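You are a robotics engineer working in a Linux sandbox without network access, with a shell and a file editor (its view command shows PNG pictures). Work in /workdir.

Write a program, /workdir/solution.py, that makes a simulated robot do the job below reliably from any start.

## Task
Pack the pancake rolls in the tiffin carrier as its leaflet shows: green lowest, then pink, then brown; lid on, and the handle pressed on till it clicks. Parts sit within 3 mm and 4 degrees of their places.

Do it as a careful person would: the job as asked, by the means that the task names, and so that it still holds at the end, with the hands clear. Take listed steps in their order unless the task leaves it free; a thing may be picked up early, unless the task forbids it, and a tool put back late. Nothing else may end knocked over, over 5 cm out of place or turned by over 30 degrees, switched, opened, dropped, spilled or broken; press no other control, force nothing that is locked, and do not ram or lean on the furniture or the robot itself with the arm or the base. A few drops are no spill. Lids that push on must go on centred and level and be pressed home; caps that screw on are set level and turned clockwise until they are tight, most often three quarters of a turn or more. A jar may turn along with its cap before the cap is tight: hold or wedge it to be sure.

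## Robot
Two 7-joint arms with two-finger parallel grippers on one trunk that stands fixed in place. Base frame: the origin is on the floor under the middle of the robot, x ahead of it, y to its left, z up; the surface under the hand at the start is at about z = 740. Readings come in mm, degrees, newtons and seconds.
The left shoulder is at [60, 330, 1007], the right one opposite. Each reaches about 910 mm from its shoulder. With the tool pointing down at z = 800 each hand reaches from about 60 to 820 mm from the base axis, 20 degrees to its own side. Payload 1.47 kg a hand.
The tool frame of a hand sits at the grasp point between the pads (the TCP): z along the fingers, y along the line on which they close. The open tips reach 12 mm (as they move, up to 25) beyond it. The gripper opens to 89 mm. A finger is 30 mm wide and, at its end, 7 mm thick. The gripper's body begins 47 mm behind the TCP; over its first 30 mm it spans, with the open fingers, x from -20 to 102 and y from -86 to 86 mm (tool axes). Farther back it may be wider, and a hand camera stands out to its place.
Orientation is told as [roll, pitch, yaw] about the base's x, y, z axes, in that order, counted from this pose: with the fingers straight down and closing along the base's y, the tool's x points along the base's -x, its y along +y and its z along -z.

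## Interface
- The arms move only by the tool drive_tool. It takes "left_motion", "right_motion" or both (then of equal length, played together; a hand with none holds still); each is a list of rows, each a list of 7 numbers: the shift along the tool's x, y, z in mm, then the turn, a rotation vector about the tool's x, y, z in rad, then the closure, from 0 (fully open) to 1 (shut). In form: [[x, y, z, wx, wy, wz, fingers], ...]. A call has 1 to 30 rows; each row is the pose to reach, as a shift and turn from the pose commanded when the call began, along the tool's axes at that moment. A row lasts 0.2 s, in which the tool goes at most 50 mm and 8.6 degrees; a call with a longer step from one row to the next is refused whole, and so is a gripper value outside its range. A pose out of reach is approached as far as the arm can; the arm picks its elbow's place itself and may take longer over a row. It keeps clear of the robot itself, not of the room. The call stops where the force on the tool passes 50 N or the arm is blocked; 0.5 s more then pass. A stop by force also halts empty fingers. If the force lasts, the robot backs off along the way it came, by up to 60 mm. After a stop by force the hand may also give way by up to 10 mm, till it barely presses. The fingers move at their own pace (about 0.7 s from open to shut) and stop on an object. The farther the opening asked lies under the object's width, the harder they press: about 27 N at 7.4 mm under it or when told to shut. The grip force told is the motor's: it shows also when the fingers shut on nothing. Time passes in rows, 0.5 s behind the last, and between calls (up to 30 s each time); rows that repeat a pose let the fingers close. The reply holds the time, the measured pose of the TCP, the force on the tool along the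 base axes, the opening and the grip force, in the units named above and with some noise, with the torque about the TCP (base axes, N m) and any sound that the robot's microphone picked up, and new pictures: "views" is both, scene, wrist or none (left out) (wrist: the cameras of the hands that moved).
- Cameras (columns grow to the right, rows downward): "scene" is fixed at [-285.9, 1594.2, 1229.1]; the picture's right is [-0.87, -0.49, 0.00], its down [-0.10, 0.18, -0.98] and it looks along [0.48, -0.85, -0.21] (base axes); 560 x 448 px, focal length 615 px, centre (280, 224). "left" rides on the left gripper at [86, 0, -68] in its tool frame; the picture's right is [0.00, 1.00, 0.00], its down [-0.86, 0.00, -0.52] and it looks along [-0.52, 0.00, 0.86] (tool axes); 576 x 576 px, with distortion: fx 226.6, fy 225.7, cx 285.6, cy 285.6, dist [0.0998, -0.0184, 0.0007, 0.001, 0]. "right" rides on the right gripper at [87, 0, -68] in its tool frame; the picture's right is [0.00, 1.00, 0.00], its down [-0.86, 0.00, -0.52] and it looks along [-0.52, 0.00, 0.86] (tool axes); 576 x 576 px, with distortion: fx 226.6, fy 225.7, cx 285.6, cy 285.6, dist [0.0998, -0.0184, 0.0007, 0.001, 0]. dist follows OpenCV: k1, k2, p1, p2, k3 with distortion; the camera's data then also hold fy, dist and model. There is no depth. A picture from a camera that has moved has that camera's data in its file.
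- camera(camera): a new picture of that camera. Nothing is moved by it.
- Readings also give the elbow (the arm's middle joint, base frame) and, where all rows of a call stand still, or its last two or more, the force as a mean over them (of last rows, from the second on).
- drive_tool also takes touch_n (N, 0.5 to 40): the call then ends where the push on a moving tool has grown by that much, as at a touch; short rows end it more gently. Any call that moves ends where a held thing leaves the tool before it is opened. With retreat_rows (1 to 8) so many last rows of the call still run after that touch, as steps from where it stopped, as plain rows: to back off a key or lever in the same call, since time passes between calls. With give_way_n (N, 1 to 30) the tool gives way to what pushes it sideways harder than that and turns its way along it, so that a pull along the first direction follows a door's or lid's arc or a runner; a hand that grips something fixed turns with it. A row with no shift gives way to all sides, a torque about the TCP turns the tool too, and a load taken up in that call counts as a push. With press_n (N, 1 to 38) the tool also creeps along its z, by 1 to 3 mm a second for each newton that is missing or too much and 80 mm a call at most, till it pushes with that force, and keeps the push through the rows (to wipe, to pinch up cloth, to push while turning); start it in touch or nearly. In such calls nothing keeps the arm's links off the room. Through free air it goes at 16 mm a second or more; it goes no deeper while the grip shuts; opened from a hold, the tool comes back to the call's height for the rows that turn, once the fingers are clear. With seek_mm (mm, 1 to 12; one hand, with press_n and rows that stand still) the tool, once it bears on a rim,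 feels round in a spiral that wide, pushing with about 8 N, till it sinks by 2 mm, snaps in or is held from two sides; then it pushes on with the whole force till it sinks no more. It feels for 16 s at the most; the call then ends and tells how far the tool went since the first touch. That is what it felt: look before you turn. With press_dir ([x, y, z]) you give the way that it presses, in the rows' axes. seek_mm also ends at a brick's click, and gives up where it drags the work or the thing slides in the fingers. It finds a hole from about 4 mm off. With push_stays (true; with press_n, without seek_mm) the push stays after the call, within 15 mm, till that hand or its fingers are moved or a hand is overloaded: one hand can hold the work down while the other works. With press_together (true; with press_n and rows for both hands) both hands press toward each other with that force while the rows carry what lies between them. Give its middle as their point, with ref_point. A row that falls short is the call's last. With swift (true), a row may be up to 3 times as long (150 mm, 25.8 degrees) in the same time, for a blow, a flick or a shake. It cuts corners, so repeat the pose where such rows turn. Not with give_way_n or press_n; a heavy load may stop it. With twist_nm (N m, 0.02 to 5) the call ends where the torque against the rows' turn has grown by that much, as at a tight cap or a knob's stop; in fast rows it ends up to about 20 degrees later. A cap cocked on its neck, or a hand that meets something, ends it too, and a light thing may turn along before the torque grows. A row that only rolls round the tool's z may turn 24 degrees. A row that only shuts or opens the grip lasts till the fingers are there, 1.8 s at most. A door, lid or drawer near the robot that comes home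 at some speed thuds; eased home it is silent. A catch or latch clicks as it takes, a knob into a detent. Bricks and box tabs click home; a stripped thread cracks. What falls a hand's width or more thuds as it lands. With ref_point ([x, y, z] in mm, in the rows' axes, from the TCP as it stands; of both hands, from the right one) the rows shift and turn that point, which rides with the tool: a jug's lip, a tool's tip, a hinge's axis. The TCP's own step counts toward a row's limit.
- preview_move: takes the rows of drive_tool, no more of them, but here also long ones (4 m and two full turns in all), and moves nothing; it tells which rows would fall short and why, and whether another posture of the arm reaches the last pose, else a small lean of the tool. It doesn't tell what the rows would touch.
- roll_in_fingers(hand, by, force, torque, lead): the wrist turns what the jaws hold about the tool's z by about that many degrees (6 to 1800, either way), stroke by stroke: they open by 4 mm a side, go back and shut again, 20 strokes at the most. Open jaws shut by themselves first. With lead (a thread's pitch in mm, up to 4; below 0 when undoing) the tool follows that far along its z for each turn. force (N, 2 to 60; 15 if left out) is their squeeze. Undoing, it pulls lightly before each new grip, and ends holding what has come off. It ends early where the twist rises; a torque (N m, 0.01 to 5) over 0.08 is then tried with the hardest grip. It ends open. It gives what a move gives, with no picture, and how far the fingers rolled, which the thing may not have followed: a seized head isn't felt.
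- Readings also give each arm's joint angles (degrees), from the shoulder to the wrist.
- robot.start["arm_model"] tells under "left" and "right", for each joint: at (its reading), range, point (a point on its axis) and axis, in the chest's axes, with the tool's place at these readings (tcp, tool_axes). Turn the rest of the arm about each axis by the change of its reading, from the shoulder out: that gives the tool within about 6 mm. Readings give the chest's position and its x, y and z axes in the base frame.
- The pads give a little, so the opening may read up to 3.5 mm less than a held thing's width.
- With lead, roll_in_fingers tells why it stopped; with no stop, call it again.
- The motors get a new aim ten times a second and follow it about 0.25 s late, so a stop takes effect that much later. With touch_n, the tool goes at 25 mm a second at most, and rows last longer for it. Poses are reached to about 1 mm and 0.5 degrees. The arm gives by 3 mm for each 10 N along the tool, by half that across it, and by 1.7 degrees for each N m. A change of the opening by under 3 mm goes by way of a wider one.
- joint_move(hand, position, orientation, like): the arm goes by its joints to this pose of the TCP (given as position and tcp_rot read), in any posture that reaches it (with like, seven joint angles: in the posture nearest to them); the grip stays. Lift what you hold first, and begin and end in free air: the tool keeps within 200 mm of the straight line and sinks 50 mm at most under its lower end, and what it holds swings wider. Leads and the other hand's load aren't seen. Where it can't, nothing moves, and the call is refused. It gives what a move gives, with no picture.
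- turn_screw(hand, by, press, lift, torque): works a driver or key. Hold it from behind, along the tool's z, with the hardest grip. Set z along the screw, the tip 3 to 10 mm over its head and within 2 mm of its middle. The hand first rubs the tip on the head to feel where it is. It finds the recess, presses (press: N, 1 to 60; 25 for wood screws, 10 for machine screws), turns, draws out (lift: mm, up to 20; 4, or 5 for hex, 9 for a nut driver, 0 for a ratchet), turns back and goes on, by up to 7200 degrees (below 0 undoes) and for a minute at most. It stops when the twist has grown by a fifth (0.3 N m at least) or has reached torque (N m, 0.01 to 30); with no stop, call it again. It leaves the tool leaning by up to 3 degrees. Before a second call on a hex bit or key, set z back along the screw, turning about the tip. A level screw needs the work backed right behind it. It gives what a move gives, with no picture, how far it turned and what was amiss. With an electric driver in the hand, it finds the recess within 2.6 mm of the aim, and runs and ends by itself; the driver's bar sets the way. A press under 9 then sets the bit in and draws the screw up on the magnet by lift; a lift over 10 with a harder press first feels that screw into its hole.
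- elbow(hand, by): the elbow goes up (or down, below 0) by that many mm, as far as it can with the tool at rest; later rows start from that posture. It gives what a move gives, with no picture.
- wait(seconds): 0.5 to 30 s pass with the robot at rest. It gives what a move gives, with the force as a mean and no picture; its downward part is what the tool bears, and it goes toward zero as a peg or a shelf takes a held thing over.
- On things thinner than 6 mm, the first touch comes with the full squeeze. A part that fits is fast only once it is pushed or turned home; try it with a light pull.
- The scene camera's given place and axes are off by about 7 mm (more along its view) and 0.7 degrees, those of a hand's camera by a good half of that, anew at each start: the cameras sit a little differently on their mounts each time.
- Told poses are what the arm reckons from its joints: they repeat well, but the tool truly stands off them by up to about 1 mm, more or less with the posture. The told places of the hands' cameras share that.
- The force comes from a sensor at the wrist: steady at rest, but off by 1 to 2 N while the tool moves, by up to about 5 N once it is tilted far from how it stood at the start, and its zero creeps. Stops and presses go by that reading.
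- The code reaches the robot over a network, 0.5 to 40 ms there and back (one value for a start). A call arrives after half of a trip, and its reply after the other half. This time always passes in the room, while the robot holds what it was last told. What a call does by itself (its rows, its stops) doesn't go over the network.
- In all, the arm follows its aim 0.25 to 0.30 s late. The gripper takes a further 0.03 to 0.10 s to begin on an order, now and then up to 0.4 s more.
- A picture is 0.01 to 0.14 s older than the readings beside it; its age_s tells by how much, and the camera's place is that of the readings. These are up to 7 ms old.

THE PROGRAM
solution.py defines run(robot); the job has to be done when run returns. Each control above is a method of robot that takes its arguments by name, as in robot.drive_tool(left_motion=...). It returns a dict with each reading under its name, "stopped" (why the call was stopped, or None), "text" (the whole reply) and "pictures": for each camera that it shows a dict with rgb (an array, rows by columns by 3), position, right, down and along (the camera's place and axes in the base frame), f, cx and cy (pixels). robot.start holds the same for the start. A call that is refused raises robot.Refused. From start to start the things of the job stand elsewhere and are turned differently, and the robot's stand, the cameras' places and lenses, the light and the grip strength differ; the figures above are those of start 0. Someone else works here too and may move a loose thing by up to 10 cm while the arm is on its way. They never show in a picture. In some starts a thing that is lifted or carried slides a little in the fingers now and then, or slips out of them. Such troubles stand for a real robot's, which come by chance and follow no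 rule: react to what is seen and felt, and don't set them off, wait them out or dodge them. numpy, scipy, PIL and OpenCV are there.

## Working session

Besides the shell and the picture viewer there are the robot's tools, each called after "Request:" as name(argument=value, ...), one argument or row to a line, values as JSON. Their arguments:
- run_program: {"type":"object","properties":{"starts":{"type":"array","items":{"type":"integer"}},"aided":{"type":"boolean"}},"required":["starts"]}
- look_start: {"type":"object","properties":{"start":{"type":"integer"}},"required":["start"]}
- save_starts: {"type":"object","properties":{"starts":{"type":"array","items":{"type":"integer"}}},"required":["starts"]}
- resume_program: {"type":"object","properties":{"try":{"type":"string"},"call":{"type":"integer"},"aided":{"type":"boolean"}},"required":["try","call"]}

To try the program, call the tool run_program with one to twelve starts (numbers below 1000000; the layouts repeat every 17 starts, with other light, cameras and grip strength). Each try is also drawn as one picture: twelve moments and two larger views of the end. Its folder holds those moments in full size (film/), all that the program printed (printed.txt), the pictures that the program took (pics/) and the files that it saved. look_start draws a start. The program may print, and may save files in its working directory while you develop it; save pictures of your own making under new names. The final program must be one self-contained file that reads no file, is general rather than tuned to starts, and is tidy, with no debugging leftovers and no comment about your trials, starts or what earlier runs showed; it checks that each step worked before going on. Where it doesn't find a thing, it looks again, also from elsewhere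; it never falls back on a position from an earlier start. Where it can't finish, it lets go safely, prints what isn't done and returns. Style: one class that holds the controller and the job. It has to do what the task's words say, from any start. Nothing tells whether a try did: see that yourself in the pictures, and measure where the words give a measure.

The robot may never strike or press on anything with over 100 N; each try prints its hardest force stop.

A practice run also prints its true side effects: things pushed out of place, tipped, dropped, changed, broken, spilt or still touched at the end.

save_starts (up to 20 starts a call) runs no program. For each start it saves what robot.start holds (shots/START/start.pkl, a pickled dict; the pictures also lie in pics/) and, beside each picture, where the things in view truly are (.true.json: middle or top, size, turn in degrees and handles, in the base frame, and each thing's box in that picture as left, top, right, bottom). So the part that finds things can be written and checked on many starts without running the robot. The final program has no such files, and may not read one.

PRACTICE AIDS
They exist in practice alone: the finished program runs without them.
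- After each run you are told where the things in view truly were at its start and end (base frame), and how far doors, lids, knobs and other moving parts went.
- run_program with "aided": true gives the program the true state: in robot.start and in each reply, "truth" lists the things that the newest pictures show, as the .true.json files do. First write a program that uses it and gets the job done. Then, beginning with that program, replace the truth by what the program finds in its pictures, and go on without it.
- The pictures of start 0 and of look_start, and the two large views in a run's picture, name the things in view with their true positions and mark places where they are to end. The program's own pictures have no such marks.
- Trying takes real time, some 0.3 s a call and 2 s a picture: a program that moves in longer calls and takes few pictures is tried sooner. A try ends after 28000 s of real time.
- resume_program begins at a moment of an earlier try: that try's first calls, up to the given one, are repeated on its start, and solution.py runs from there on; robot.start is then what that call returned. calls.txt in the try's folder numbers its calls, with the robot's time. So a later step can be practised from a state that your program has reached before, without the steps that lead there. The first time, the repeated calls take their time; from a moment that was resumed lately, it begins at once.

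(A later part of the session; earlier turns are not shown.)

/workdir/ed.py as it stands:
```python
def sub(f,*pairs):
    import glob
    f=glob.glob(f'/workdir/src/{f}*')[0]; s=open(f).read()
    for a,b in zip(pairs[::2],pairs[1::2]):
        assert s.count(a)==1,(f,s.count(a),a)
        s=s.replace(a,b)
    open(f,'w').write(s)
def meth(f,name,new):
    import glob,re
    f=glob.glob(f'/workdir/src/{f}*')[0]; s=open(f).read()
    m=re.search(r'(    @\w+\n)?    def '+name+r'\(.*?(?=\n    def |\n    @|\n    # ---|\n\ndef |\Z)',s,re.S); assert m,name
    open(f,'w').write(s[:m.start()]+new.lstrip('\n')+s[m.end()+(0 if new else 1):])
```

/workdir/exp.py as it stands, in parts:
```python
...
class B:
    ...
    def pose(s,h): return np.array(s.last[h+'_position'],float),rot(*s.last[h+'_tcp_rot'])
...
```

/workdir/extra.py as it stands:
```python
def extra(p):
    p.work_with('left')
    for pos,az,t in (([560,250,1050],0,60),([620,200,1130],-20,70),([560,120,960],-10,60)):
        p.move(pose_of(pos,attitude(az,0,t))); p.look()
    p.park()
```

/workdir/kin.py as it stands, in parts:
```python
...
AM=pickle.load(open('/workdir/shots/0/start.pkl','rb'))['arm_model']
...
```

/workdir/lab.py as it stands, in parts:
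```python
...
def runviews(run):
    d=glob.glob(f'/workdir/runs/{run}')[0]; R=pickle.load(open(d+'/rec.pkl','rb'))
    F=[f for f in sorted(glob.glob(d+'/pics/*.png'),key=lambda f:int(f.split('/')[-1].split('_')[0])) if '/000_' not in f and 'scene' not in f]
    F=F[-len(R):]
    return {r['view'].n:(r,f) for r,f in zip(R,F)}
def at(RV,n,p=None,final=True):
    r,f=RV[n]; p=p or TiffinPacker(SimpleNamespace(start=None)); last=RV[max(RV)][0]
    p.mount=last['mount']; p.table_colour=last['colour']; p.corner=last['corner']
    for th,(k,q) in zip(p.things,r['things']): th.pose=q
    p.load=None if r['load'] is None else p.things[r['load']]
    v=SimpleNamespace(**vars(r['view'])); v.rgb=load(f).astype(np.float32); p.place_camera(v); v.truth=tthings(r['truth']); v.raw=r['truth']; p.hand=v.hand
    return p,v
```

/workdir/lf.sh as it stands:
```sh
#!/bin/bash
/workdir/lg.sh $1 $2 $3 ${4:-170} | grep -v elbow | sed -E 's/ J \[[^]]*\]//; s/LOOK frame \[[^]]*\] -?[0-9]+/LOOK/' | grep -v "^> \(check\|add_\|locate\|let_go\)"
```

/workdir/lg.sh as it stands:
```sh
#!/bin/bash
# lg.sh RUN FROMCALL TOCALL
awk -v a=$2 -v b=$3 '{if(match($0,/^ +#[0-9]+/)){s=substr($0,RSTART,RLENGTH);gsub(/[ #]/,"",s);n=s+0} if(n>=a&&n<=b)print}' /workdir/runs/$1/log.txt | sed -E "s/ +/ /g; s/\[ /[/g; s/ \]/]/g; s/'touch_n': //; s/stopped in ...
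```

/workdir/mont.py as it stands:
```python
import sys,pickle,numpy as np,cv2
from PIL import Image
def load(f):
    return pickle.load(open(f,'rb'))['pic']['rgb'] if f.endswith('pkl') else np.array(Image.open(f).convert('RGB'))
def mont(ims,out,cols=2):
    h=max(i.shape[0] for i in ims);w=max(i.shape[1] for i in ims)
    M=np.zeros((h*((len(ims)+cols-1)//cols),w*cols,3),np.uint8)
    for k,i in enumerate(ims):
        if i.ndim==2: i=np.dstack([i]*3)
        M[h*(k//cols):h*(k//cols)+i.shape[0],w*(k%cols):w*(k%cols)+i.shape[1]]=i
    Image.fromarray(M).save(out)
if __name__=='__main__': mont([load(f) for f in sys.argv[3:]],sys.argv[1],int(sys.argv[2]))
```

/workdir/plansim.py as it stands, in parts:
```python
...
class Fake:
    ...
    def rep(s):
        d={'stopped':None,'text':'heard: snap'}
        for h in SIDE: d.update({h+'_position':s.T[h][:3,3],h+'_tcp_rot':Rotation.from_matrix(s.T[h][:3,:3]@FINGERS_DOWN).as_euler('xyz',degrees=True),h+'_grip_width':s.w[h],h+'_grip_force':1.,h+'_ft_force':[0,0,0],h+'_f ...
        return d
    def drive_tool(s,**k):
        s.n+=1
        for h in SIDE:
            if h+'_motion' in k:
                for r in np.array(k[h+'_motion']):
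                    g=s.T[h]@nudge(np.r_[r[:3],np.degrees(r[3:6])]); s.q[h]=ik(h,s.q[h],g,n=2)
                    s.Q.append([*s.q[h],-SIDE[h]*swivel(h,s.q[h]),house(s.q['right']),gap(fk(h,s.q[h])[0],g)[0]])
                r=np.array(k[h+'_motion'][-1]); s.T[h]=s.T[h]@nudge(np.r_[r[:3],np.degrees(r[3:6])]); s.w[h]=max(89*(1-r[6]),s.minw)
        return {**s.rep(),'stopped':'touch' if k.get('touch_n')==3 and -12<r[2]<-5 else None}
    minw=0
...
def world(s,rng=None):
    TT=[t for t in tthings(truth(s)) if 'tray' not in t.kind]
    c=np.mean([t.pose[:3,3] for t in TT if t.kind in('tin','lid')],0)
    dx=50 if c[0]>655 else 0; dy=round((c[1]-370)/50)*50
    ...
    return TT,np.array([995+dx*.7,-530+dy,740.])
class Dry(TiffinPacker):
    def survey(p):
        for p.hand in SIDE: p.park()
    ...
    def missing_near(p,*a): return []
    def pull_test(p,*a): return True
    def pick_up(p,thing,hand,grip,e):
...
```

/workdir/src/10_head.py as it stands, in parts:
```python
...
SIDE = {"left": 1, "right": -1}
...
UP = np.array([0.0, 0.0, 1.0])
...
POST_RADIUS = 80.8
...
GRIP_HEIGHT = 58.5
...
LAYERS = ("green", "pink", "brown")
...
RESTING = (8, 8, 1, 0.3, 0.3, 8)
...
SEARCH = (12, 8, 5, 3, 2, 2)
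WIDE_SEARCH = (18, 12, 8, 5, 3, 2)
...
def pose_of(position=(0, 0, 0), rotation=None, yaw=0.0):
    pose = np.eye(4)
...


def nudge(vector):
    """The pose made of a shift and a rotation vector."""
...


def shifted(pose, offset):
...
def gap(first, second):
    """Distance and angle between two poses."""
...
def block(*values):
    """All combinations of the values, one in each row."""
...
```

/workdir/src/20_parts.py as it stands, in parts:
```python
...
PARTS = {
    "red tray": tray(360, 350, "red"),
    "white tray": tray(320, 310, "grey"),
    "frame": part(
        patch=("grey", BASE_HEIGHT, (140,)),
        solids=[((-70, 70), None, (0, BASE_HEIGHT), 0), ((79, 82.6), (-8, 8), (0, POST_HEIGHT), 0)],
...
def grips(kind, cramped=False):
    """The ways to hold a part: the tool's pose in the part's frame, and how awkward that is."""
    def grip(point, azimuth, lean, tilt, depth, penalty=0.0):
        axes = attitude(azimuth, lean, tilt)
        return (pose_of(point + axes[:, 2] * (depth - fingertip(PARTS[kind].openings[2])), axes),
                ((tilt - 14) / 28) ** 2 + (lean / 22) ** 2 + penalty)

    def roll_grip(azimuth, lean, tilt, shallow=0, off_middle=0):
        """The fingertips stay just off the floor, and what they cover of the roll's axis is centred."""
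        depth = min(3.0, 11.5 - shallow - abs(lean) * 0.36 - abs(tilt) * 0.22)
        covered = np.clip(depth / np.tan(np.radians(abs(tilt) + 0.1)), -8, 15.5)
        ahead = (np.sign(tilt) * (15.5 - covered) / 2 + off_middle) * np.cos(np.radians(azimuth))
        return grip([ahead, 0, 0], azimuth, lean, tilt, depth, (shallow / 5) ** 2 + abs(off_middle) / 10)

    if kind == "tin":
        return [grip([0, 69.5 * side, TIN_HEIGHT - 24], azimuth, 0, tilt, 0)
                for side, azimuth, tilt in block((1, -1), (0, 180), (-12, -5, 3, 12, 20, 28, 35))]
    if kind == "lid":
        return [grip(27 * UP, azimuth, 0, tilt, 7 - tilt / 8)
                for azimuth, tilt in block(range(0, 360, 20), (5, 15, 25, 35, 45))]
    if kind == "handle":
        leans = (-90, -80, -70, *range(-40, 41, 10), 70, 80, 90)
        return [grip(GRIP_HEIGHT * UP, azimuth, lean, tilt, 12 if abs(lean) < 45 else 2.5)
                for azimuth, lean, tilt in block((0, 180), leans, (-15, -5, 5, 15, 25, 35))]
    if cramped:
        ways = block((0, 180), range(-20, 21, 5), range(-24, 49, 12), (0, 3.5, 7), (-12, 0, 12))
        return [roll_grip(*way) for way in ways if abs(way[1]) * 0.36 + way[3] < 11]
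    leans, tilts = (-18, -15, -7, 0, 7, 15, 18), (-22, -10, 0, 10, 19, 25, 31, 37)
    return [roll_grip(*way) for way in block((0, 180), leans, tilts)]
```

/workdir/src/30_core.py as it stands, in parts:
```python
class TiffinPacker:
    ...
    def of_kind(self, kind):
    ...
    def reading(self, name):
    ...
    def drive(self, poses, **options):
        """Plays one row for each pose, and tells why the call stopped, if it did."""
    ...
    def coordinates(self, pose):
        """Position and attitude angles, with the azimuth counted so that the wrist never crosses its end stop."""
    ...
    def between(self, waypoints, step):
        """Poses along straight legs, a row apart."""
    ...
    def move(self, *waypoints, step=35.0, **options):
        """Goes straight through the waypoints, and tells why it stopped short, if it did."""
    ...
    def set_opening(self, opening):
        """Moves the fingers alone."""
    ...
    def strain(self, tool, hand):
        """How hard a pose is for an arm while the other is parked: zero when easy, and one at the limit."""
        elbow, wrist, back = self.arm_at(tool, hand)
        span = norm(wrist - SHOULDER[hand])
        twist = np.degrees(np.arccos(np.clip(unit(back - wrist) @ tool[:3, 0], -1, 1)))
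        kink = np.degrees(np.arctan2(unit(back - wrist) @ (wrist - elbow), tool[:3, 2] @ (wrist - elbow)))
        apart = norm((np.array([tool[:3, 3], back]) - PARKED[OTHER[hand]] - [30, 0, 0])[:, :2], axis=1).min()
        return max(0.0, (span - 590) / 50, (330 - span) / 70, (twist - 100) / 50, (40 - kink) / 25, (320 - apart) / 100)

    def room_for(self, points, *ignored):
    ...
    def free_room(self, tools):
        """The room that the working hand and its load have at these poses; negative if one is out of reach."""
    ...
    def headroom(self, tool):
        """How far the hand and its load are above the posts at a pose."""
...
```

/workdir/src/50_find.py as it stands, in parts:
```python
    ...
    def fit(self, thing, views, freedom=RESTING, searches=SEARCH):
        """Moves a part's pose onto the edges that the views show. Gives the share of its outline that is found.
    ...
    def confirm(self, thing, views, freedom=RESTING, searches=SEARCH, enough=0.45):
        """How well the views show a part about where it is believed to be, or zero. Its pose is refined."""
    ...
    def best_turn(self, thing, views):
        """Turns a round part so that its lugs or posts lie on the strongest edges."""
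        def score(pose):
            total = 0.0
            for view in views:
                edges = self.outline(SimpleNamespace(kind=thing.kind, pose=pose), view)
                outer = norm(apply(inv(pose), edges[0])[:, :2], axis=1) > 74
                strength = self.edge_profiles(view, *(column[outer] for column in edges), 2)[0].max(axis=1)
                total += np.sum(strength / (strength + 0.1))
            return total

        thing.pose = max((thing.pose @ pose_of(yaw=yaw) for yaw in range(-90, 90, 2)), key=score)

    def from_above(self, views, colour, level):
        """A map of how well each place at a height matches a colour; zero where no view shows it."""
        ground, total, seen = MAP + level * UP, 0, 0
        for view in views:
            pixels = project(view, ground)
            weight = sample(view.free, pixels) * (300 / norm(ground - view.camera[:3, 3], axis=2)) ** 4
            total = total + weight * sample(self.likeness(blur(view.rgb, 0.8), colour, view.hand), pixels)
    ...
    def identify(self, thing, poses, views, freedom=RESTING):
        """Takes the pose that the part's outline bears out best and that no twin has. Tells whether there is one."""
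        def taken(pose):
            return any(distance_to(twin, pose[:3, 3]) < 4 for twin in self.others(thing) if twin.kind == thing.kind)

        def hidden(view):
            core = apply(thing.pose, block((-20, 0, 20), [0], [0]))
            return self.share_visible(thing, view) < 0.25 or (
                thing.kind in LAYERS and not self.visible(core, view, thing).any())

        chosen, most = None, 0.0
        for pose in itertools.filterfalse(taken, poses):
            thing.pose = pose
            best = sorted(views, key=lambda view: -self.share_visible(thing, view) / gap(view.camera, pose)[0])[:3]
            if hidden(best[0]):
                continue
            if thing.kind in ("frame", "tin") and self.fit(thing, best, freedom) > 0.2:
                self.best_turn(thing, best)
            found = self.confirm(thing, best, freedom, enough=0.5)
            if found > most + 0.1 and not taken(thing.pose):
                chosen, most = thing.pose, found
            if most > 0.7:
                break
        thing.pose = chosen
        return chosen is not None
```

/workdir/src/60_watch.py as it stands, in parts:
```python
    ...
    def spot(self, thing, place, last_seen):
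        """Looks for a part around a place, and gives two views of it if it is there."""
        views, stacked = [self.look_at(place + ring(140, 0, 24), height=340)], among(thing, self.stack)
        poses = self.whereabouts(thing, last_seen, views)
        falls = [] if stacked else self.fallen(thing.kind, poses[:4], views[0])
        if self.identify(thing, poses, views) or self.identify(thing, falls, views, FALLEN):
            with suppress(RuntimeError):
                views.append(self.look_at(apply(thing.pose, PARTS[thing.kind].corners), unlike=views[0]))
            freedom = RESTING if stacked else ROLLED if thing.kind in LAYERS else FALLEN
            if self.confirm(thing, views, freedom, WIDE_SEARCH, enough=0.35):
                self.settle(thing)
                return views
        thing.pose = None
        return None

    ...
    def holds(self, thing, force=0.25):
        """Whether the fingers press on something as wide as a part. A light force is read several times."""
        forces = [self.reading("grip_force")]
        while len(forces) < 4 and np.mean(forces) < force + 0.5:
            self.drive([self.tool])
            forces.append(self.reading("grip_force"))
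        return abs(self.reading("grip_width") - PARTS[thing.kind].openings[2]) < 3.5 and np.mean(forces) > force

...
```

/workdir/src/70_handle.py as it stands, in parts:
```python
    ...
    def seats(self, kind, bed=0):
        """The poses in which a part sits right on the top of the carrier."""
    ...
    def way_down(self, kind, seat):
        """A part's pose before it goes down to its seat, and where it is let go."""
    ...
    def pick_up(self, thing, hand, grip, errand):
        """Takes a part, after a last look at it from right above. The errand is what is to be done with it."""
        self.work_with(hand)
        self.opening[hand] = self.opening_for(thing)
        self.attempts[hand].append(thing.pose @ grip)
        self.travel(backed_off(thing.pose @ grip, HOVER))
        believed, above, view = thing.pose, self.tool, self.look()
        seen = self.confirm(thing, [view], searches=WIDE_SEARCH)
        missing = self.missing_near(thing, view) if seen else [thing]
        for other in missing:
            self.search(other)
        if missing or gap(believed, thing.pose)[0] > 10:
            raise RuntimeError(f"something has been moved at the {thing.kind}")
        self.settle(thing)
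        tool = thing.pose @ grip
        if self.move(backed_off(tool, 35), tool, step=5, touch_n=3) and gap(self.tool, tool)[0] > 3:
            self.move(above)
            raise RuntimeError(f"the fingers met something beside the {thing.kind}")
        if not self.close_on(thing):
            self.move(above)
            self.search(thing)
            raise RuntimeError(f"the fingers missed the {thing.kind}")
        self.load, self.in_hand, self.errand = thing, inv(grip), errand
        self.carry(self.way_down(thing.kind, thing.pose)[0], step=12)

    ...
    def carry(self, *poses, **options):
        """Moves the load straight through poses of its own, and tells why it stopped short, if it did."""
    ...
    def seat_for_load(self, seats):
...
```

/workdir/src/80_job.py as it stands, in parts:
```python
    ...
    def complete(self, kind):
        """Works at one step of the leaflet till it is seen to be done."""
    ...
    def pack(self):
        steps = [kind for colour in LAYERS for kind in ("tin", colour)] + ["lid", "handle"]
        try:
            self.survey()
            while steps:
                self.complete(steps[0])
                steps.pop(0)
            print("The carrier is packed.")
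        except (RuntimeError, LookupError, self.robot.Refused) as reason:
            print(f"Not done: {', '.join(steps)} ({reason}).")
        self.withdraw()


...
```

```bash
cd /workdir && export OMP_NUM_THREADS=1 OPENBLAS_NUM_THREADS=1; python - <<'EOF'
from ed import *
sub('50','''        thing.pose = max((thing.pose @ pose_of(yaw=yaw) for yaw in range(-90, 90, 2)), key=score)
''','''        thing.pose = max((thing.pose @ pose_of(yaw=yaw) for yaw in range(-90, 90, 2)), key=score)

    def recognise(self, thing, views, freedom, searches, enough):
        """Confirms a part that, if it is round, may be turned any way."""
        if thing.kind in ("frame", "tin") and self.fit(thing, views, freedom, searches) > 0.2:
            self.best_turn(thing, views)
        return self.confirm(thing, views, freedom, searches, enough)
''','''            if thing.kind in ("frame", "tin") and self.fit(thing, best, freedom) > 0.2:
                self.best_turn(thing, best)
            found = self.confirm(thing, best, freedom, enough=0.5)
''','''            found = self.recognise(thing, best, freedom, SEARCH, enough=0.5)
''')
sub('50','self.fit(thing, views, freedom, searches) > 0.2:','self.confirm(thing, views, freedom, searches, enough=0.2):')
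sub('60','if self.confirm(thing, views, freedom, WIDE_SEARCH, enough=0.35):','if self.recognise(thing, views, freedom, WIDE_SEARCH, enough=0.35):')
sub('70','seen = self.confirm(thing, [view], searches=WIDE_SEARCH)','seen = self.recognise(thing, [view], RESTING, WIDE_SEARCH, enough=0.45)',
'if missing or gap(believed, thing.pose)[0] > 10:','if missing or max(gap(believed, thing.pose)) > 10:')
EOF
grep -A14 "pick_up handle" runs/016_start14/log.txt | cut -c1-120; grep -v "^    \|pics" /tmp/p1.txt /tmp/p2.txt | cut -c1-100 | grep -v "ti/"
```

```text
> pick_up handle right   [ 728.1 -222.4  815.3   90.2    0.    15. ]
     #410 t744 drive l 12  [ 339.9  359.5 1047.4] [ -0.1   0.1 179.8] F [ 0.1 -0.3  0.6] w 40.0 0.1 J [ 139   44 -156  1
     #411 t746 drive r 4  [ 444.7 -328.1 1022.2] [   0.1    3.9 -156. ] F [ 0.4 -0.3  0.4] w 41.6 0.1 J [ 141   25 -148 
     #412 t747 elbow r 0 {'by': -22.332072681962575} [ 444.8 -327.9 1022.1] [   0.1    3.9 -156.1] F [ 0.4 -0.1  0.4] w 
     #413 t748 drive r 2  [ 495.9 -312.1 1011.9] [  -0.2    5.8 -143.8] F [ 0.5 -0.3  0.4] w 41.6 0.2 J [ 118   21 -125 
     #414 t749 elbow r 0 {'by': -18.592105748621098} [ 496.  -312.2 1011.8] [  -0.2    5.9 -143.8] F [ 0.6 -0.2  0.5] w 
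     #415 t750 drive r 2  [ 547.6 -295.4  999.2] [  -0.1    7.9 -132. ] F [ 0.5 -0.4  0.4] w 41.6 0.1 J [ 93  15 -98 114
     #416 t751 elbow r 0 {'by': -22.19775297449167} [ 547.4 -295.3  998.9] [   0.1    7.9 -132. ] F [ 0.6 -0.2  0.3] w 4
     #417 t753 drive r 8  [ 728.3 -238.1  958. ] [  0.   15.3 -89.7] F [ 0.5 -0.3  0. ] w 41.6 0.1 J [  24   52  -46   5
     #418 t757 drive r 5 {'touch_n': 3} [ 727.9 -237.8  873.9] [  0.2  14.9 -89.7] F [ 0.5 -0.1  0.4] w 41.6 0.0 J [  28
   #419 LOOK frame [596.0, 41.0] -90 gr(41.0,2.0,761|3,0) gr(-43.0,-2.0,761|3,0) gr(-1.0,-1.0,761|2,0) ti(-1.0,0.0,767|2
   fit handle [419] sup 0.85 [ 728.1 -219.4  744. ] -89.8 moved 0.4 0.0 err [0.1 0.6 0.3] yaw 0.2 tilt 0.0/0
     #420 t761 drive r 14 {'touch_n': 3} [ 728.5 -222.6  815.1] [  0.1  15.  -89.7] F [ 0.6 -0.3  0.4] w 41.6 0.1 J [  3
     #421 t762 drive r 2  [ 728.5 -222.5  815. ] [  0.1  15.  -89.7] F [ 0.4 -0.4  0.5] w 20.8 22.0 J [  30   59  -46   
     #422 t764 drive r 6  [ 728.1 -222.6  865.3] [  0.1  15.  -89.7] F [ 0.4 -0.2 -0.4] w 20.8 21.6 J [  29   55  -46   
/tmp/p1.txt:start 0 [485.  60.] -86
/tmp/p1.txt:Once more: the handle did not click.
/tmp/p1.txt:Once more: the handle did not click.
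/tmp/p1.txt:Once more: the handle did not click.
/tmp/p1.txt:Once more: the handle did not click.
/tmp/p1.txt:Once more: the handle did not click.
/tmp/p1.txt:Once more: the handle did not click.
/tmp/p1.txt:Once more: the handle did not click.
/tmp/p1.txt:Once more: the handle did not click.
/tmp/p1.txt:Once more: the handle did not click.
/tmp/p1.txt:Once more: the handle did not click.
/tmp/p1.txt:Once more: the handle did not click.
/tmp/p1.txt:Once more: the handle did not click.
/tmp/p1.txt:Once more: the handle did not click.
/tmp/p1.txt:Once more: the handle did not click.
/tmp/p1.txt:Once more: the handle did not click.
/tmp/p1.txt:Not done: handle (too many attempts went wrong).
/tmp/p2.txt:start 9 [680.  54.] -19
/tmp/p2.txt:Once more: the handle did not click.
/tmp/p2.txt:Once more: the handle did not click.
/tmp/p2.txt:Once more: the handle did not click.
/tmp/p2.txt:Once more: the handle did not click.
/tmp/p2.txt:Once more: the handle did not click.
/tmp/p2.txt:Once more: the handle did not click.
/tmp/p2.txt:Once more: the handle did not click.
/tmp/p2.txt:Once more: the handle did not click.
/tmp/p2.txt:Once more: the handle did not click.
/tmp/p2.txt:Once more: the handle did not click.
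/tmp/p2.txt:Once more: the handle did not click.
/tmp/p2.txt:Once more: the handle did not click.
/tmp/p2.txt:Once more: the handle did not click.
/tmp/p2.txt:Once more: the handle did not click.
/tmp/p2.txt:Once more: the handle did not click.
/tmp/p2.txt:Not done: handle (too many attempts went wrong).
/tmp/p2.txt:start 10 [723.  63.] 94
/tmp/p2.txt:Once more: the handle did not click.
/tmp/p2.txt:Once more: the handle did not click.
/tmp/p2.txt:Once more: the handle did not click.
/tmp/p2.txt:Once more: the handle did not click.
/tmp/p2.txt:Once more: the handle did not click.
/tmp/p2.txt:Once more: the handle did not click.
/tmp/p2.txt:Once more: the handle did not click.
/tmp/p2.txt:Once more: the handle did not click.
/tmp/p2.txt:Once more: the handle did not click.
/tmp/p2.txt:Once more: the handle did not click.
/tmp/p2.txt:Once more: the handle did not click.
/tmp/p2.txt:Once more: the handle did not click.
/tmp/p2.txt:Once more: the handle did not click.
/tmp/p2.txt:Once more: the handle did not click.
/tmp/p2.txt:Once more: the handle did not click.
/tmp/p2.txt:Not done: handle (too many attempts went wrong).
```

```bash
cd /workdir && export OMP_NUM_THREADS=1 OPENBLAS_NUM_THREADS=1; pkill -f plansim.py; python - <<'EOF'
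s=open('plansim.py').read()
s=s.replace("        s.n+=1\n        for h in SIDE:","        s.n+=1\n        R=np.array(k.get('left_motion') or k.get('right_motion'))\n        if k.get('touch_n')==3 and len(R)>26 and -29<R[-1,2]<-15: return {**s.rep(),'stopped':'touch'}\n        for h in SIDE:").replace("'stopped':'touch' if k.get('touch_n')==3 and -12<r[2]<-5 else None}","'stopped':None}").replace("def pull_test(p,*a): return True","def best_turn(p,*a): pass")
open('plansim.py','w').write(s)
EOF
(python plansim.py 0 1 2 3 4 5 6 7 8 > /tmp/p1.txt 2>&1 &) ; (python plansim.py 9 10 11 12 13 14 15 16 > /tmp/p2.txt 2>&1 &)
cat > /tmp/x.py <<'EOF'
def before(p):
    h=p.load
    p.carry(shifted(h.pose,[-60,0,0])@nudge(np.array([0,0,0,20.,0,0])),step=10)
    p.opening[p.hand]=50; p.drive([p.tool]*3); p.move(shifted(p.tool,40*UP)); p.set_opening(0)
EOF
python resume.py 016_start14 423 /tmp/x.py
```

```text
(no output)
```

Request:
resume_program(
  try="016_start14",
  call=423,
  aided=true,
)

```text
start 14: the program ran to its end; ended at 866 s after 83 calls; force stops 0; side effects: none; picture: runs/028_start14/film.png
truly, at the start (base frame, mm): carrier frame middle [595.0, 41.0, 830.0], turned -90.0 degrees; enamel tin middle [543.0, 280.0, 766.0], turned -135.0 degrees; green pancake roll middle [364.0, -66.0, 752.0], turned 170.0 degrees; green pancake roll middle [444.0, -255.0, 752.0], turned 93.0 degrees; green pancake roll middle [625.0, -191.0, 756.0], turned 1.0 degrees; enamel tin middle [543.0, 460.0, 766.0], turned -135.0 degrees; pink pancake roll middle [525.0, -206.0, 756.0], turned 40.0 degrees; pink pancake roll middle [517.0, -293.0, 756.0], turned -77.0 degrees; pink pancake roll middle [435.0, 55.0, 752.0], turned -55.0 degrees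; enamel tin middle [717.0, 280.0, 766.0], turned -135.0 degrees; brown pancake roll middle [640.0, -125.0, 756.0], turned 47.0 degrees; brown pancake roll middle [742.0, 85.0, 752.0], turned 137.0 degrees; brown pancake roll middle [617.0, -347.0, 756.0], turned 23.0 degrees; enamel lid middle [717.0, 460.0, 762.0], turned -90.0 degrees; carrier handle middle [728.0, -220.0, 778.0], turned -90.0 degrees; white parts tray middle [618.0, -220.0, 746.0], turned -90.0 degrees
truly, at the end (base frame, mm): carrier frame middle [596.0, 41.0, 830.0], turned -90.0 degrees; enamel tin middle [596.0, 42.0, 767.0], turned 92.0 degrees; green pancake roll middle [598.0, 0.0, 761.0], turned -177.0 degrees; green pancake roll middle [594.0, 84.0, 761.0], turned -177.0 degrees; green pancake roll middle [595.0, 42.0, 761.0], turned 2.0 degrees; enamel tin middle [597.0, 41.0, 812.0], turned 90.0 degrees; pink pancake roll middle [597.0, 82.0, 806.0], turned -1.0 degrees; pink pancake roll middle [596.0, 0.0, 806.0], turned 0.0 degrees; pink pancake roll middle [598.0, 41.0, 806.0], turned 0.0 degrees; enamel tin middle [596.0, 42.0, 857.0], turned 90.0 degrees; brown pancake roll middle [597.0, 81.0, 851.0], turned 0.0 degrees; brown pancake roll middle [598.0, 41.0, 851.0], turned 180.0 degrees; brown pancake roll middle [596.0, 0.0, 851.0], turned -1.0 degrees; enamel lid middle [596.0, 42.0, 891.0], turned -88.0 degrees; carrier handle middle [449.0, -38.0, 758.0], turned -95.0 degrees; red parts tray middle [630.0, 370.0, 746.0], turned -90.0 degrees
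Once more: the handle has left the hand.
Once more: something has been moved at the handle.
Once more: the hand has no clear way.
Once more: the hand has no clear way.
Once more: the hand has no clear way.
Once more: the hand has no clear way.
Once more: the hand has no clear way.
Once more: the hand has no clear way.
Once more: the hand has no clear way.
Once more: the hand has no clear way.
Once more: the hand has no clear way.
Once more: the hand has no clear way.
Once more: the hand has no clear way.
Once more: the hand has no clear way.
Once more: the hand has no clear way.
Not done: handle (too many attempts went wrong).
```

```bash
cd /workdir && cat > lq.sh <<'EOF'
#!/bin/bash
# quiet log: no LOOK state, only fits with decent support
/workdir/lf.sh $1 $2 $3 400 | sed -E 's/LOOK .*/LOOK/' | grep -v "sup 0\.[0-3]\|fit frame" | cut -c1-${4:-140}
EOF
chmod +x lq.sh; ./lq.sh 028_start14 423 475
```

```text
 #424 t766 r 10 [643.7 -222.8 862] [20.2 14.3 -84.8] F [0.7 -0.2 -0.2] w 20.8 21.5 
 #425 t768 r 3 [643.8 -222.9 862] [20.2 14.3 -84.8] F [0.4 -0.2 0.4] w 49.6 0.1 
 #426 t769 r 3 [644.1 -222.6 901.9] [20.2 14.2 -84.8] F [0.5 -0.4 0.4] w 49.6 0.0 
 #427 t770 r 2 [644.2 -222.5 901.8] [20.2 14.3 -84.8] F [0.6 -0.2 0.4] w 0.0 17.5 
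> complete handle 
> press_handle 
 #428 LOOK
> search handle 
 #429 t772 r 6 [696.3 -284.1 997] [20.4 14.1 -84.8] F [0.4 -0.1 0.5] w 0.0 17.8 
 #430 LOOK
 fit handle [430] sup 0.44 [780.1 -216.4 757.8] -88.8 moved 5.1 2.0 err [47.8 1.9 0.5] yaw -0.8 tilt 92.1/93
 fit handle [430] sup 0.45 [780.1 -216.4 757.8] -88.8 moved 5.1 2.1 err [47.8 1.9 0.5] yaw -0.8 tilt 92.1/93
 fit handle [430] sup 0.82 [663.3 -219.3 757.5] -88.4 moved 2.6 2.1 err [-0.4 0.6 0.4] yaw -0.4 tilt 91.8/93
 #431 t776 r 5 [794.5 -313.2 967.8] [20.4 14.2 -84.8] F [0.3 -0.2 0.4] w 0.0 17.8 
 #432 LOOK
 fit handle [430, 432] sup 0.83 [663.4 -219.6 754.5] -88.4 moved 3.0 2.7 
!! check_load RuntimeError('the handle has left the hand')
 #433 t779 r 12 [565.7 -24.1 997.2] [20.4 14.1 -84.8] F [0.5 -0.3 0.6] w 0.0 17.5 
 #434 LOOK
 fit lid [434] sup 0.68 [595.4 42.1 874] -0.4 moved 1.4 0.2 err [-0.6 0.1 1] yaw 0.0 tilt 0.0/0
 fit lid [434] sup 0.68 [595.4 42.1 874] -0.4 moved 1.4 0.2 err [-0.6 0.1 1] yaw 0.0 tilt 0.0/0
> pick_up handle right [721.7 -219.6 777.8 91.6 0.6 4.3]
 #435 t782 r 9 [721.3 -224.3 957.1] [0.7 4.2 -88.5] F [0.3 -0.1 0.3] w 41.9 0.1 
 #436 t788 r 6 {3} [721.4 -224.4 837.3] [0.7 4.2 -88.5] F [0.5 -0.2 0.6] w 41.9 0.2 
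 #437 LOOK
> search handle 
 #438 t790 r 8 [664.6 -277.7 986.7] [0 20.3 -88.4] F [0.4 -0.1 0.3] w 42.4 0.1 
 #439 LOOK
 fit handle [439] sup 0.40 [705.3 -192.9 756.5] -89.2 moved 4.4 1.5 err [48.1 0.7 -1.2] yaw -0.2 tilt 92.9/93
 fit handle [439] sup 0.40 [705.3 -192.9 756.5] -89.2 moved 4.4 1.5 err [48.1 0.7 -1.2] yaw -0.2 tilt 92.9/93
 fit handle [439] sup 0.79 [588.6 -194.4 757.1] -89.4 moved 2.8 1.0 err [-0.2 -0.1 -0.2] yaw -0.4 tilt 92.2/93
 #440 t793 r 5 [571.3 -221.2 966.7] [0 20.3 -88.3] F [0.5 -0.2 0.2] w 41.9 0.1 
 #441 LOOK
 fit handle [439, 441] sup 0.80 [588.6 -194.4 757.3] -89.2 moved 0.2 0.3 
!! pick_up RuntimeError('something has been moved at the handle')
 #443 t796 r 6 [596.4 -49 975.2] [-0.1 35 -88.2] F [0.8 -0.6 0.7] w 41.9 0.0 
 #444 LOOK
 fit lid [444] sup 0.65 [595.5 41.3 873.2] -0.6 moved 1.2 0.2 err [-0.5 -0.7 0.2] yaw 0.0 tilt 0.0/0
 fit lid [444] sup 0.65 [595.5 41.3 873.2] -0.6 moved 1.2 0.2 err [-0.5 -0.7 0.2] yaw 0.0 tilt 0.0/0
> pick_up handle right [651.9 -195.3 777.1 90.7 -12.2 4.6]
 #445 t798 r 4 [650.5 -169.5 964.6] [-9.9 10.4 -91] F [0.5 0.2 0.5] w 41.9 0.0 
 #447 t800 r 2 [664.9 -199.8 961.6] [-12.5 4.6 -90.4] F [0.6 -0.2 0.4] w 41.9 0.1 
 #448 t806 r 7 {3} [664.9 -200.7 835.7] [-12.2 4.2 -90.3] F [0.5 -0.3 0.5] w 41.9 0.1 
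 #449 LOOK
 fit handle [449] sup 0.84 [588.9 -194.6 756.6] -89.2 moved 0.8 0.2 err [0.1 -0.1 -0.8] yaw -0.2 tilt 92.2/93
 #450 t810 r 15 {3} [651.7 -195.1 775.8] [-12.1 4.9 -89.8] F [0.7 -0.2 0.3] w 41.9 0.1 
 #451 t811 r 2 [651.6 -195.1 775.7] [-12.1 4.8 -89.8] F [0.4 -0.2 0.5] w 20.8 22.1 
 #452 t813 r 6 [652.4 -195.8 826.8] [-12.4 4.7 -90.4] F [0.5 -0.1 -0.5] w 20.8 21.6 
> press_handle 
 #453 LOOK
 fit handle [453] sup 0.86 [589 -194.9 808.4] -89.4 moved 1.3 0.7 err [-0.8 0.4 -0.3] yaw 0.6 tilt 92.8/94
 #454 t816 r 8 [554.5 -118.8 1001.8] [-4.4 24.9 -90.8] F [0.6 -0.4 -0.5] w 20.8 22.0 
 #456 t818 r 3 [506.6 -79.7 1018.7] [-0.5 35 -89.5] F [0.4 0 -0.4] w 20.8 21.7 
 #457 LOOK
 fit lid [457] sup 0.65 [595 41.9 873.4] -0.7 moved 0.7 0.1 err [-1 -0.1 0.4] yaw 0.0 tilt 0.1/0
 fit lid [457] sup 0.65 [595 41.9 873.4] -0.7 moved 0.7 0.1 err [-1 -0.1 0.4] yaw 0.0 tilt 0.1/0
!! press_handle RuntimeError('the hand has no clear way')
> press_handle 
 #458 LOOK
 fit handle [458] sup 0.91 [448.3 -63.7 992.7] -89.6 moved 0.4 0.1 err [-0.8 -0 0.3] yaw 0.4 tilt 82.2/83
 #459 t820 r 2 [505.1 -79.5 1019.6] [0.1 35.2 -89.1] F [0.6 -0.3 -0.4] w 20.8 21.8 
 #460 LOOK
 fit lid [460] sup 0.65 [595.2 42 873.5] -0.8 moved 0.3 0.1 err [-0.8 -0 0.5] yaw 0.0 tilt 0.1/0
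 fit lid [460] sup 0.65 [595.2 42 873.5] -0.8 moved 0.3 0.1 err [-0.8 -0 0.5] yaw 0.0 tilt 0.1/0
!! press_handle RuntimeError('the hand has no clear way')
> press_handle 
 #461 LOOK
 fit handle [461] sup 0.91 [447.1 -63 993.3] -89.3 moved 0.4 0.1 err [-0.1 0.6 0.1] yaw -0.3 tilt 81.8/82
 #462 t822 r 3 [472.5 -48.9 1019.4] [0.3 34.9 -95.4] F [0.4 -0.4 -0.4] w 20.8 22.1 
 #463 LOOK
 fit lid [463] sup 0.66 [595 41.8 873.6] -0.9 moved 0.3 0.1 err [-1 -0.2 0.6] yaw 0.0 tilt 0.1/0
 fit lid [463] sup 0.66 [595 41.8 873.6] -0.9 moved 0.3 0.1 err [-1 -0.2 0.6] yaw 0.0 tilt 0.1/0
!! press_handle RuntimeError('the hand has no clear way')
> press_handle 
 #464 LOOK
 fit handle [464] sup 0.89 [416.6 -26.9 992.8] -95.6 moved 0.7 0.1 err [0 0 0.8] yaw 0.4 tilt 81.6/82
 #465 t824 r 3 [505.5 -80.4 1019] [0.1 34.9 -89.4] F [0.3 -0.5 -0.5] w 20.8 21.2 
 #466 LOOK
 fit lid [466] sup 0.64 [595 41.6 873.8] -1.0 moved 0.3 0.2 err [-1 -0.4 0.8] yaw 0.0 tilt 0.1/0
 fit lid [466] sup 0.64 [595 41.6 873.8] -1.0 moved 0.3 0.2 err [-1 -0.4 0.8] yaw 0.0 tilt 0.1/0
!! press_handle RuntimeError('the hand has no clear way')
> press_handle 
 #467 LOOK
 fit handle [467] sup 0.91 [447 -63.9 992.6] -89.5 moved 0.7 0.1 err [-0.1 0.6 0.5] yaw 0.5 tilt 81.7/82
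 #469 t826 r 2 [505.1 -80 1018.8] [0 34.9 -90] F [0.4 -0.4 -0.4] w 20.8 21.5 
 #470 LOOK
 fit lid [470] sup 0.66 [595 41.8 873.6] -1.1 moved 0.3 0.1 err [-1 -0.2 0.6] yaw 0.0 tilt 0.0/0
 fit lid [470] sup 0.66 [595 41.8 873.6] -1.1 moved 0.3 0.1 err [-1 -0.2 0.6] yaw 0.0 tilt 0.0/0
!! press_handle RuntimeError('the hand has no clear way')
> press_handle 
 #471 LOOK
 fit handle [471] sup 0.89 [447.3 -63 992.3] -90.2 moved 0.6 0.1 err [0.1 0.2 0.2] yaw -0.2 tilt 81.9/82
 #472 t828 r 2 [505.1 -79.9 1019.8] [0 34.9 -90] F [0.5 -0.4 -0.5] w 20.8 21.8 
 #473 LOOK
 fit lid [473] sup 0.65 [594.9 41.9 873.5] -1.2 moved 0.2 0.1 err [-1.1 -0.1 0.5] yaw 0.0 tilt 0.0/0
 fit lid [473] sup 0.65 [594.9 41.9 873.5] -1.2 moved 0.2 0.1 err [-1.1 -0.1 0.5] yaw 0.0 tilt 0.0/0
!! press_handle RuntimeError('the hand has no clear way')
> press_handle 
 #474 LOOK
 fit handle [474] sup 0.90 [447.2 -62.8 993.3] -90.2 moved 0.1 0.1 err [-0 0.3 0.1] yaw -0.2 tilt 81.8/82
 #475 t830 r 3 [472.3 -49.5 1019.4] [-0.2 35.3 -95.2] F [0.6 -0.4 -0.4] w 20.8 21.6 
```

```bash
cd /workdir && export OMP_NUM_THREADS=1 OPENBLAS_NUM_THREADS=1; grep -h "start\|Once\|Not\|packed" /tmp/p1.txt /tmp/p2.txt | tr '\n' ' ' | sed 's/The carrier is packed./OK/g'; echo; python - <<'EOF'
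from ed import *
sub('20','''    if kind == "handle":
        leans = (-90, -80, -70, *range(-40, 41, 10), 70, 80, 90)
        return [grip(GRIP_HEIGHT * UP, azimuth, lean, tilt, 12 if abs(lean) < 45 else 2.5)
                for azimuth, lean, tilt in block((0, 180), leans, (-15, -5, 5, 15, 25, 35))]
''','''    if kind == "handle":
        ways = block((1, -1), (1, -1), (-38, -32, -26, 55, 61, 67)) if cramped else []
        return [socket_grip(*way) for way in ways] + [
            grip(GRIP_HEIGHT * UP, *way, 12) for way in block((0, 180), range(-40, 41, 10), range(-15, 36, 10))]
''','''    if kind == "tin":
        return [grip([0, 69.5''','''    def socket_grip(end, side, tilt):
        """Across a socket's corner, so that the fingertips clear the floor whether the handle lies or stands."""
        y, z = 15.5 * np.cos(np.radians(tilt)), 15.5 * abs(np.sin(np.radians(tilt)))
        return grip([POST_RADIUS * end, np.sign(tilt) * side * (10 - y), 2 + z], 90 * side, 0, tilt, 0)

    if kind == "tin":
        return [grip([0, 69.5''')
sub('60','return abs(self.reading("grip_width") - PARTS[thing.kind].openings[2]) < 3.5 and np.mean(forces) > force','return 2.5 < self.reading("grip_width") < PARTS[thing.kind].openings[2] + 3.5 and np.mean(forces) > force')
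EOF
cat > lying.py <<'EOF'
from plansim import *
rng=np.random.default_rng(int(sys.argv[1]))
for s in map(int,sys.argv[2:]):
    t0=time.time(); p=Dry(Fake()); p.things,p.corner=world(s); p.frame=p.of_kind('frame')[0]; p.stack=[p.frame]; p.pics=0; p.cost=-1; p.log=[]
    p.things=[t for t in p.things if t.kind not in LAYERS]
    for t in p.of_kind('tin')+p.of_kind('lid'): t.pose=p.seats(t.kind)[0]; p.stack.append(t)
    h=p.of_kind('handle')[0]; h.pose=shifted(h.pose,[rng.uniform(-70,0),rng.uniform(-20,20),0])@pose_of(yaw=rng.uniform(-25,25))@PARTS['handle'].falls[rng.integers(2)]
    print('start',s,h.pose[:3,3],h.pose[:3,2],end=' '); p.survey()
    try: p.complete('handle')
    except LookupError as e: print('FAIL',e)
    Q=np.array(p.robot.Q); print(' | '.join(p.log).replace(', ',',')); print('   ',Q.min(0).round().astype(int),Q.max(0).round().astype(int),flush=True)
EOF
python -c "
from kin2 import *
print(AM['right']['range'])"; timeout 550 python lying.py 0 0 1 2 3 4 5 6 7 8 9 | uniq -c
```

```text
start 0 [485.  60.] -86 OK start 1 [652. 112.] -96 OK start 2 [587.  65.] 87 OK start 3 [614.  63.] -8 OK start 4 [655. 120.] -90 OK start 5 [638. 110.] -87 OK start 6 [448.  41.] -3 OK start 7 [657. 108.] -89 OK start 8 [609.  61.] -84 OK start 9 [680.  54.] -19 OK start 10 [723.  63.] 94 OK start 11 [608.  70.] -90 OK start 12 [608.  70.] -90 OK start 13 [416. -36.] -95 OK start 14 [595.  41.] -90 OK start 15 [655.   6.] -89 OK start 16 [744.  51.] 178 OK 
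[[-175.0, 175.0], [-116.0, 118.0], [-175.0, 175.0], [-3.0, 181.0], [-175.0, 175.0], [-95.0, 178.0], [-175.0, 175.0]]
      1 start 0 [ 702.59 -229.21  757.  ] [-0.92  0.39 -0.05] ha/r [157,0,-38] inf | ha/l [4,0,15] 0.0
      1     [  55   15 -165   61  -11   10 -128   15 -395    0] [ 169   56  -40  141   61  107  136   50 -139    0]
      1 start 1 [705.93 -91.49 757.  ] [-0.96 -0.28 -0.05] ha/l [16,0,67] inf | ha/l [-6,0,5] 0.2
      1     [  30   16 -151   60  -70    6  -96   16 -395    0] [ 149   63  -41  145   52   92  138   51 -249    0]
      1 start 2 [ 709.06 -218.26  757.  ] [-0.93 -0.37 -0.05] ha/r [22,0,67] inf | ha/r [-3,0,15] 0.0
      1     [  45   11 -147   58    4    4 -134   11 -412    0] [ 174   57  -51  150  154   92  116   51 -238    2]
      1 start 3 [ 665.19 -212.7   757.  ] [-0.8   0.59 -0.05] ha/r [-36,0,67] inf | ha/l [-98,0,15] 0.0
      1     [  61   13 -155   52  -91    9 -105   15 -395    0] [ 154   67  -52  142   61   95  164   59 -144    0]
      1 start 4 [ 759.08 -182.97  757.  ] [-0.95 -0.31 -0.05] Once more: the hand has no clear way.
     14 Once more: the hand has no clear way.
      1 FAIL too many attempts went wrong
      1 ha/r [18,0,67] inf
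      1     [  69   24 -147   85   23    9 -129   21 -395    0] [ 128   64  -53  136  174   89  -10   47 -190    1]
      1 start 5 [ 671.98 -100.09  757.  ] [ 0.2  -0.98 -0.05] ha/r [-79,0,-38] inf | ha/l [3,0,5] 0.1
      1     [  32   15 -151   65   13   35 -140   15 -395    0] [ 152   57  -51  141  113  104   61   51 -213    0]
      1 start 6 [ 264.7  -253.18  753.  ] [ 0.77 -0.64 -0.05] ha/r [-40,0,-38] inf | ha/l [-138,0,5] 0.4
      1     [  75   15 -166   98  -36   44 -118   15 -509    0] [ 198   67  -58  156   47  118  138   52 -212    0]
      1 start 7 [741.86 -57.11 753.  ] [ 0.79  0.62 -0.05] FAIL no hand can take the handle
      1 
      1     [  81   24 -147   87   23   59  -34   31 -395    0] [ 128   50  -67  136   48   89  -10   47 -250    0]
      1 start 8 [ 705.99 -213.98  757.  ] [ 0.99  0.16 -0.05] FAIL no hand can take the handle
      1 
      1     [  60   24 -147   49   23   84  -34   31 -395    0] [ 125   50  -53  136   43   94   22   49 -245    0]
      1 start 9 [ 669.46 -162.14  757.  ] [-1.    0.03 -0.05] ha/l [178,0,-38] inf | ha/l [-64,0,15] 0.0
      1     [  59   13 -158   45  -42   10 -141   15 -395    0] [ 145   58  -37  138   67   93  122   50 -219    0]
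```

```bash
cd /workdir && export OMP_NUM_THREADS=1 OPENBLAS_NUM_THREADS=1; cp src/20_parts.py /tmp/20_socket.py; python - <<'EOF'
from ed import *
sub('20','''        ways = block((1, -1), (1, -1), (-38, -32, -26, 55, 61, 67)) if cramped else []
        return [socket_grip(*way) for way in ways] + [
            grip(GRIP_HEIGHT * UP, *way, 12) for way in block((0, 180), range(-40, 41, 10), range(-15, 36, 10))]
''','''        leans = (-80, -70, *range(-40, 41, 10), 70, 80)
        return [grip(GRIP_HEIGHT * UP, azimuth, lean, tilt, 12 if abs(lean) < 45 else 2.5)
                for azimuth, lean, tilt in block((0, 180), leans, range(-15, 36, 10))]
''','''    def socket_grip(end, side, tilt):
        """Across a socket's corner, so that the fingertips clear the floor whether the handle lies or stands."""
        y, z = 15.5 * np.cos(np.radians(tilt)), 15.5 * abs(np.sin(np.radians(tilt)))
        return grip([POST_RADIUS * end, np.sign(tilt) * side * (10 - y), 2 + z], 90 * side, 0, tilt, 0)

''','')
EOF
python - <<'EOF'
from lab import *
RV=runviews('028_start14'); p,v=at(RV,457); p.in_hand=inv(v.tool)@p.load.pose
p.stack=[p.frame]+sorted(p.of_kind('tin')+p.of_kind('lid'),key=lambda t:t.pose[2,3])
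p.state={'right_grip_width':20.8}; p.opening['right']=0
seat=p.seat_for_load(p.seats('handle')); g=p.way_down('handle',seat)[0]@inv(p.in_hand)
print(p.coordinates(v.tool),p.coordinates(g),p.headroom(g))
for t in p.between([v.tool,g],25)[::2]: print(p.coordinates(t),'%.2f %.1f'%(p.strain(t,'right'),p.free_room([t])))
EOF
```

```text
[ 506.6   -79.7  1018.7    90.79   -0.41   35.  ] [573.96  39.05 995.69  91.02  80.46   4.37] 1.2599537742712528
[ 512.21  -69.8  1016.78   90.81    6.33   32.45] 0.00 40.0
[ 523.44  -50.01 1012.95   90.85   19.81   27.34] 0.01 40.0
[ 534.67  -30.22 1009.11   90.89   33.28   22.24] 0.03 40.0
[ 545.89  -10.43 1005.28   90.93   46.76   17.13] 0.90 40.0
[ 557.12    9.36 1001.45   90.96   60.24   12.03] 1.73 -172.7
[568.35  29.15 997.61  91.    73.72   6.93] 1.15 11.7
```

```bash
cd /workdir && export OMP_NUM_THREADS=1 OPENBLAS_NUM_THREADS=1; python - <<'EOF'
from ed import *
sub('30','''        return max(0.0, (span - 590) / 50, (330 - span) / 70, (twist - 100) / 50, (40 - kink) / 25, (320 - apart) / 100)
''','''        in_wrist = 1.1 if kink < 15 else max((twist - 100) / 50, (40 - kink) / 25)
        return max(0.0, in_wrist, (span - 590) / 50, (330 - span) / 70, (320 - apart) / 100)
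''')
EOF
(timeout 550 python lying.py 0 0 1 2 3 4 5 6 7 8  | uniq -c > /tmp/l1.txt &) ; timeout 550 python lying.py 1 9 10 11 12 13 14 15 16 | uniq -c; sleep 20; cat /tmp/l1.txt
```

```text
      1 start 9 [ 695.83 -152.98  757.  ] [ 0.93 -0.35 -0.05] FAIL no hand can take the handle
      1 
      1     [  68   21 -147   53   15   60  -34   24 -395    0] [ 143   55  -57  136   31   89   46   49 -219    0]
      1 start 10 [ 714.83 -339.07  753.  ] [ 1.    0.06 -0.05] FAIL no hand can take the handle
      1 
      1     [  67   24 -147   76   23   59  -34   31 -395    0] [ 126   50  -59  136   47   89  -10   45 -265    0]
      1 start 11 [703.64 -60.02 753.  ] [ 0.76 -0.65 -0.05] FAIL no hand can take the handle
      1 
      1     [  62   24 -147   57   23   83  -34   31 -395    0] [ 125   50  -53  136   44   92   20   50 -244    0]
      1 start 12 [ 697.67 -218.81  757.  ] [ 0.97  0.25 -0.05] FAIL no hand can take the handle
      1 
      1     [  62   24 -147   57   23   83  -34   31 -395    0] [ 125   50  -53  136   44   92   20   50 -244    0]
      1 start 13 [610.22 -76.86 753.  ] [-0.04 -1.   -0.05] FAIL no hand can take the handle
      1 
      1     [ 101   24 -150  103   21   77  -34   31 -395    0] [ 146   52 -107  137   30   90   17   47 -272    0]
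      1 start 14 [ 672.24 -229.51  757.  ] [-0.97 -0.22 -0.05] Once more: the handle did not click.
     14 Once more: the handle did not click.
      1 FAIL too many attempts went wrong
      1 ha/r [-77,-23,-5] 11.2
      1     [  57   14 -147   62  -75    5  -94   15 -398    0] [ 129   50  -49  136   81   91   55   50 -193    0]
      1 start 15 [ 704.63 -183.59  753.  ] [ 0.9   0.44 -0.05] FAIL no hand can take the handle
      1 
      1     [  80   23 -147   75   17   59  -34   26 -395    0] [ 143   51  -63  136   31   89   44   49 -226    0]
      1 start 16 [ 758.74 -218.35  757.  ] [ 0.98 -0.19 -0.05] FAIL no hand can take the handle
      1 
      1     [  62   24 -147   72   23   60  -34   30 -395    0] [ 125   50  -57  136   46   89  -10   44 -270    0]
```

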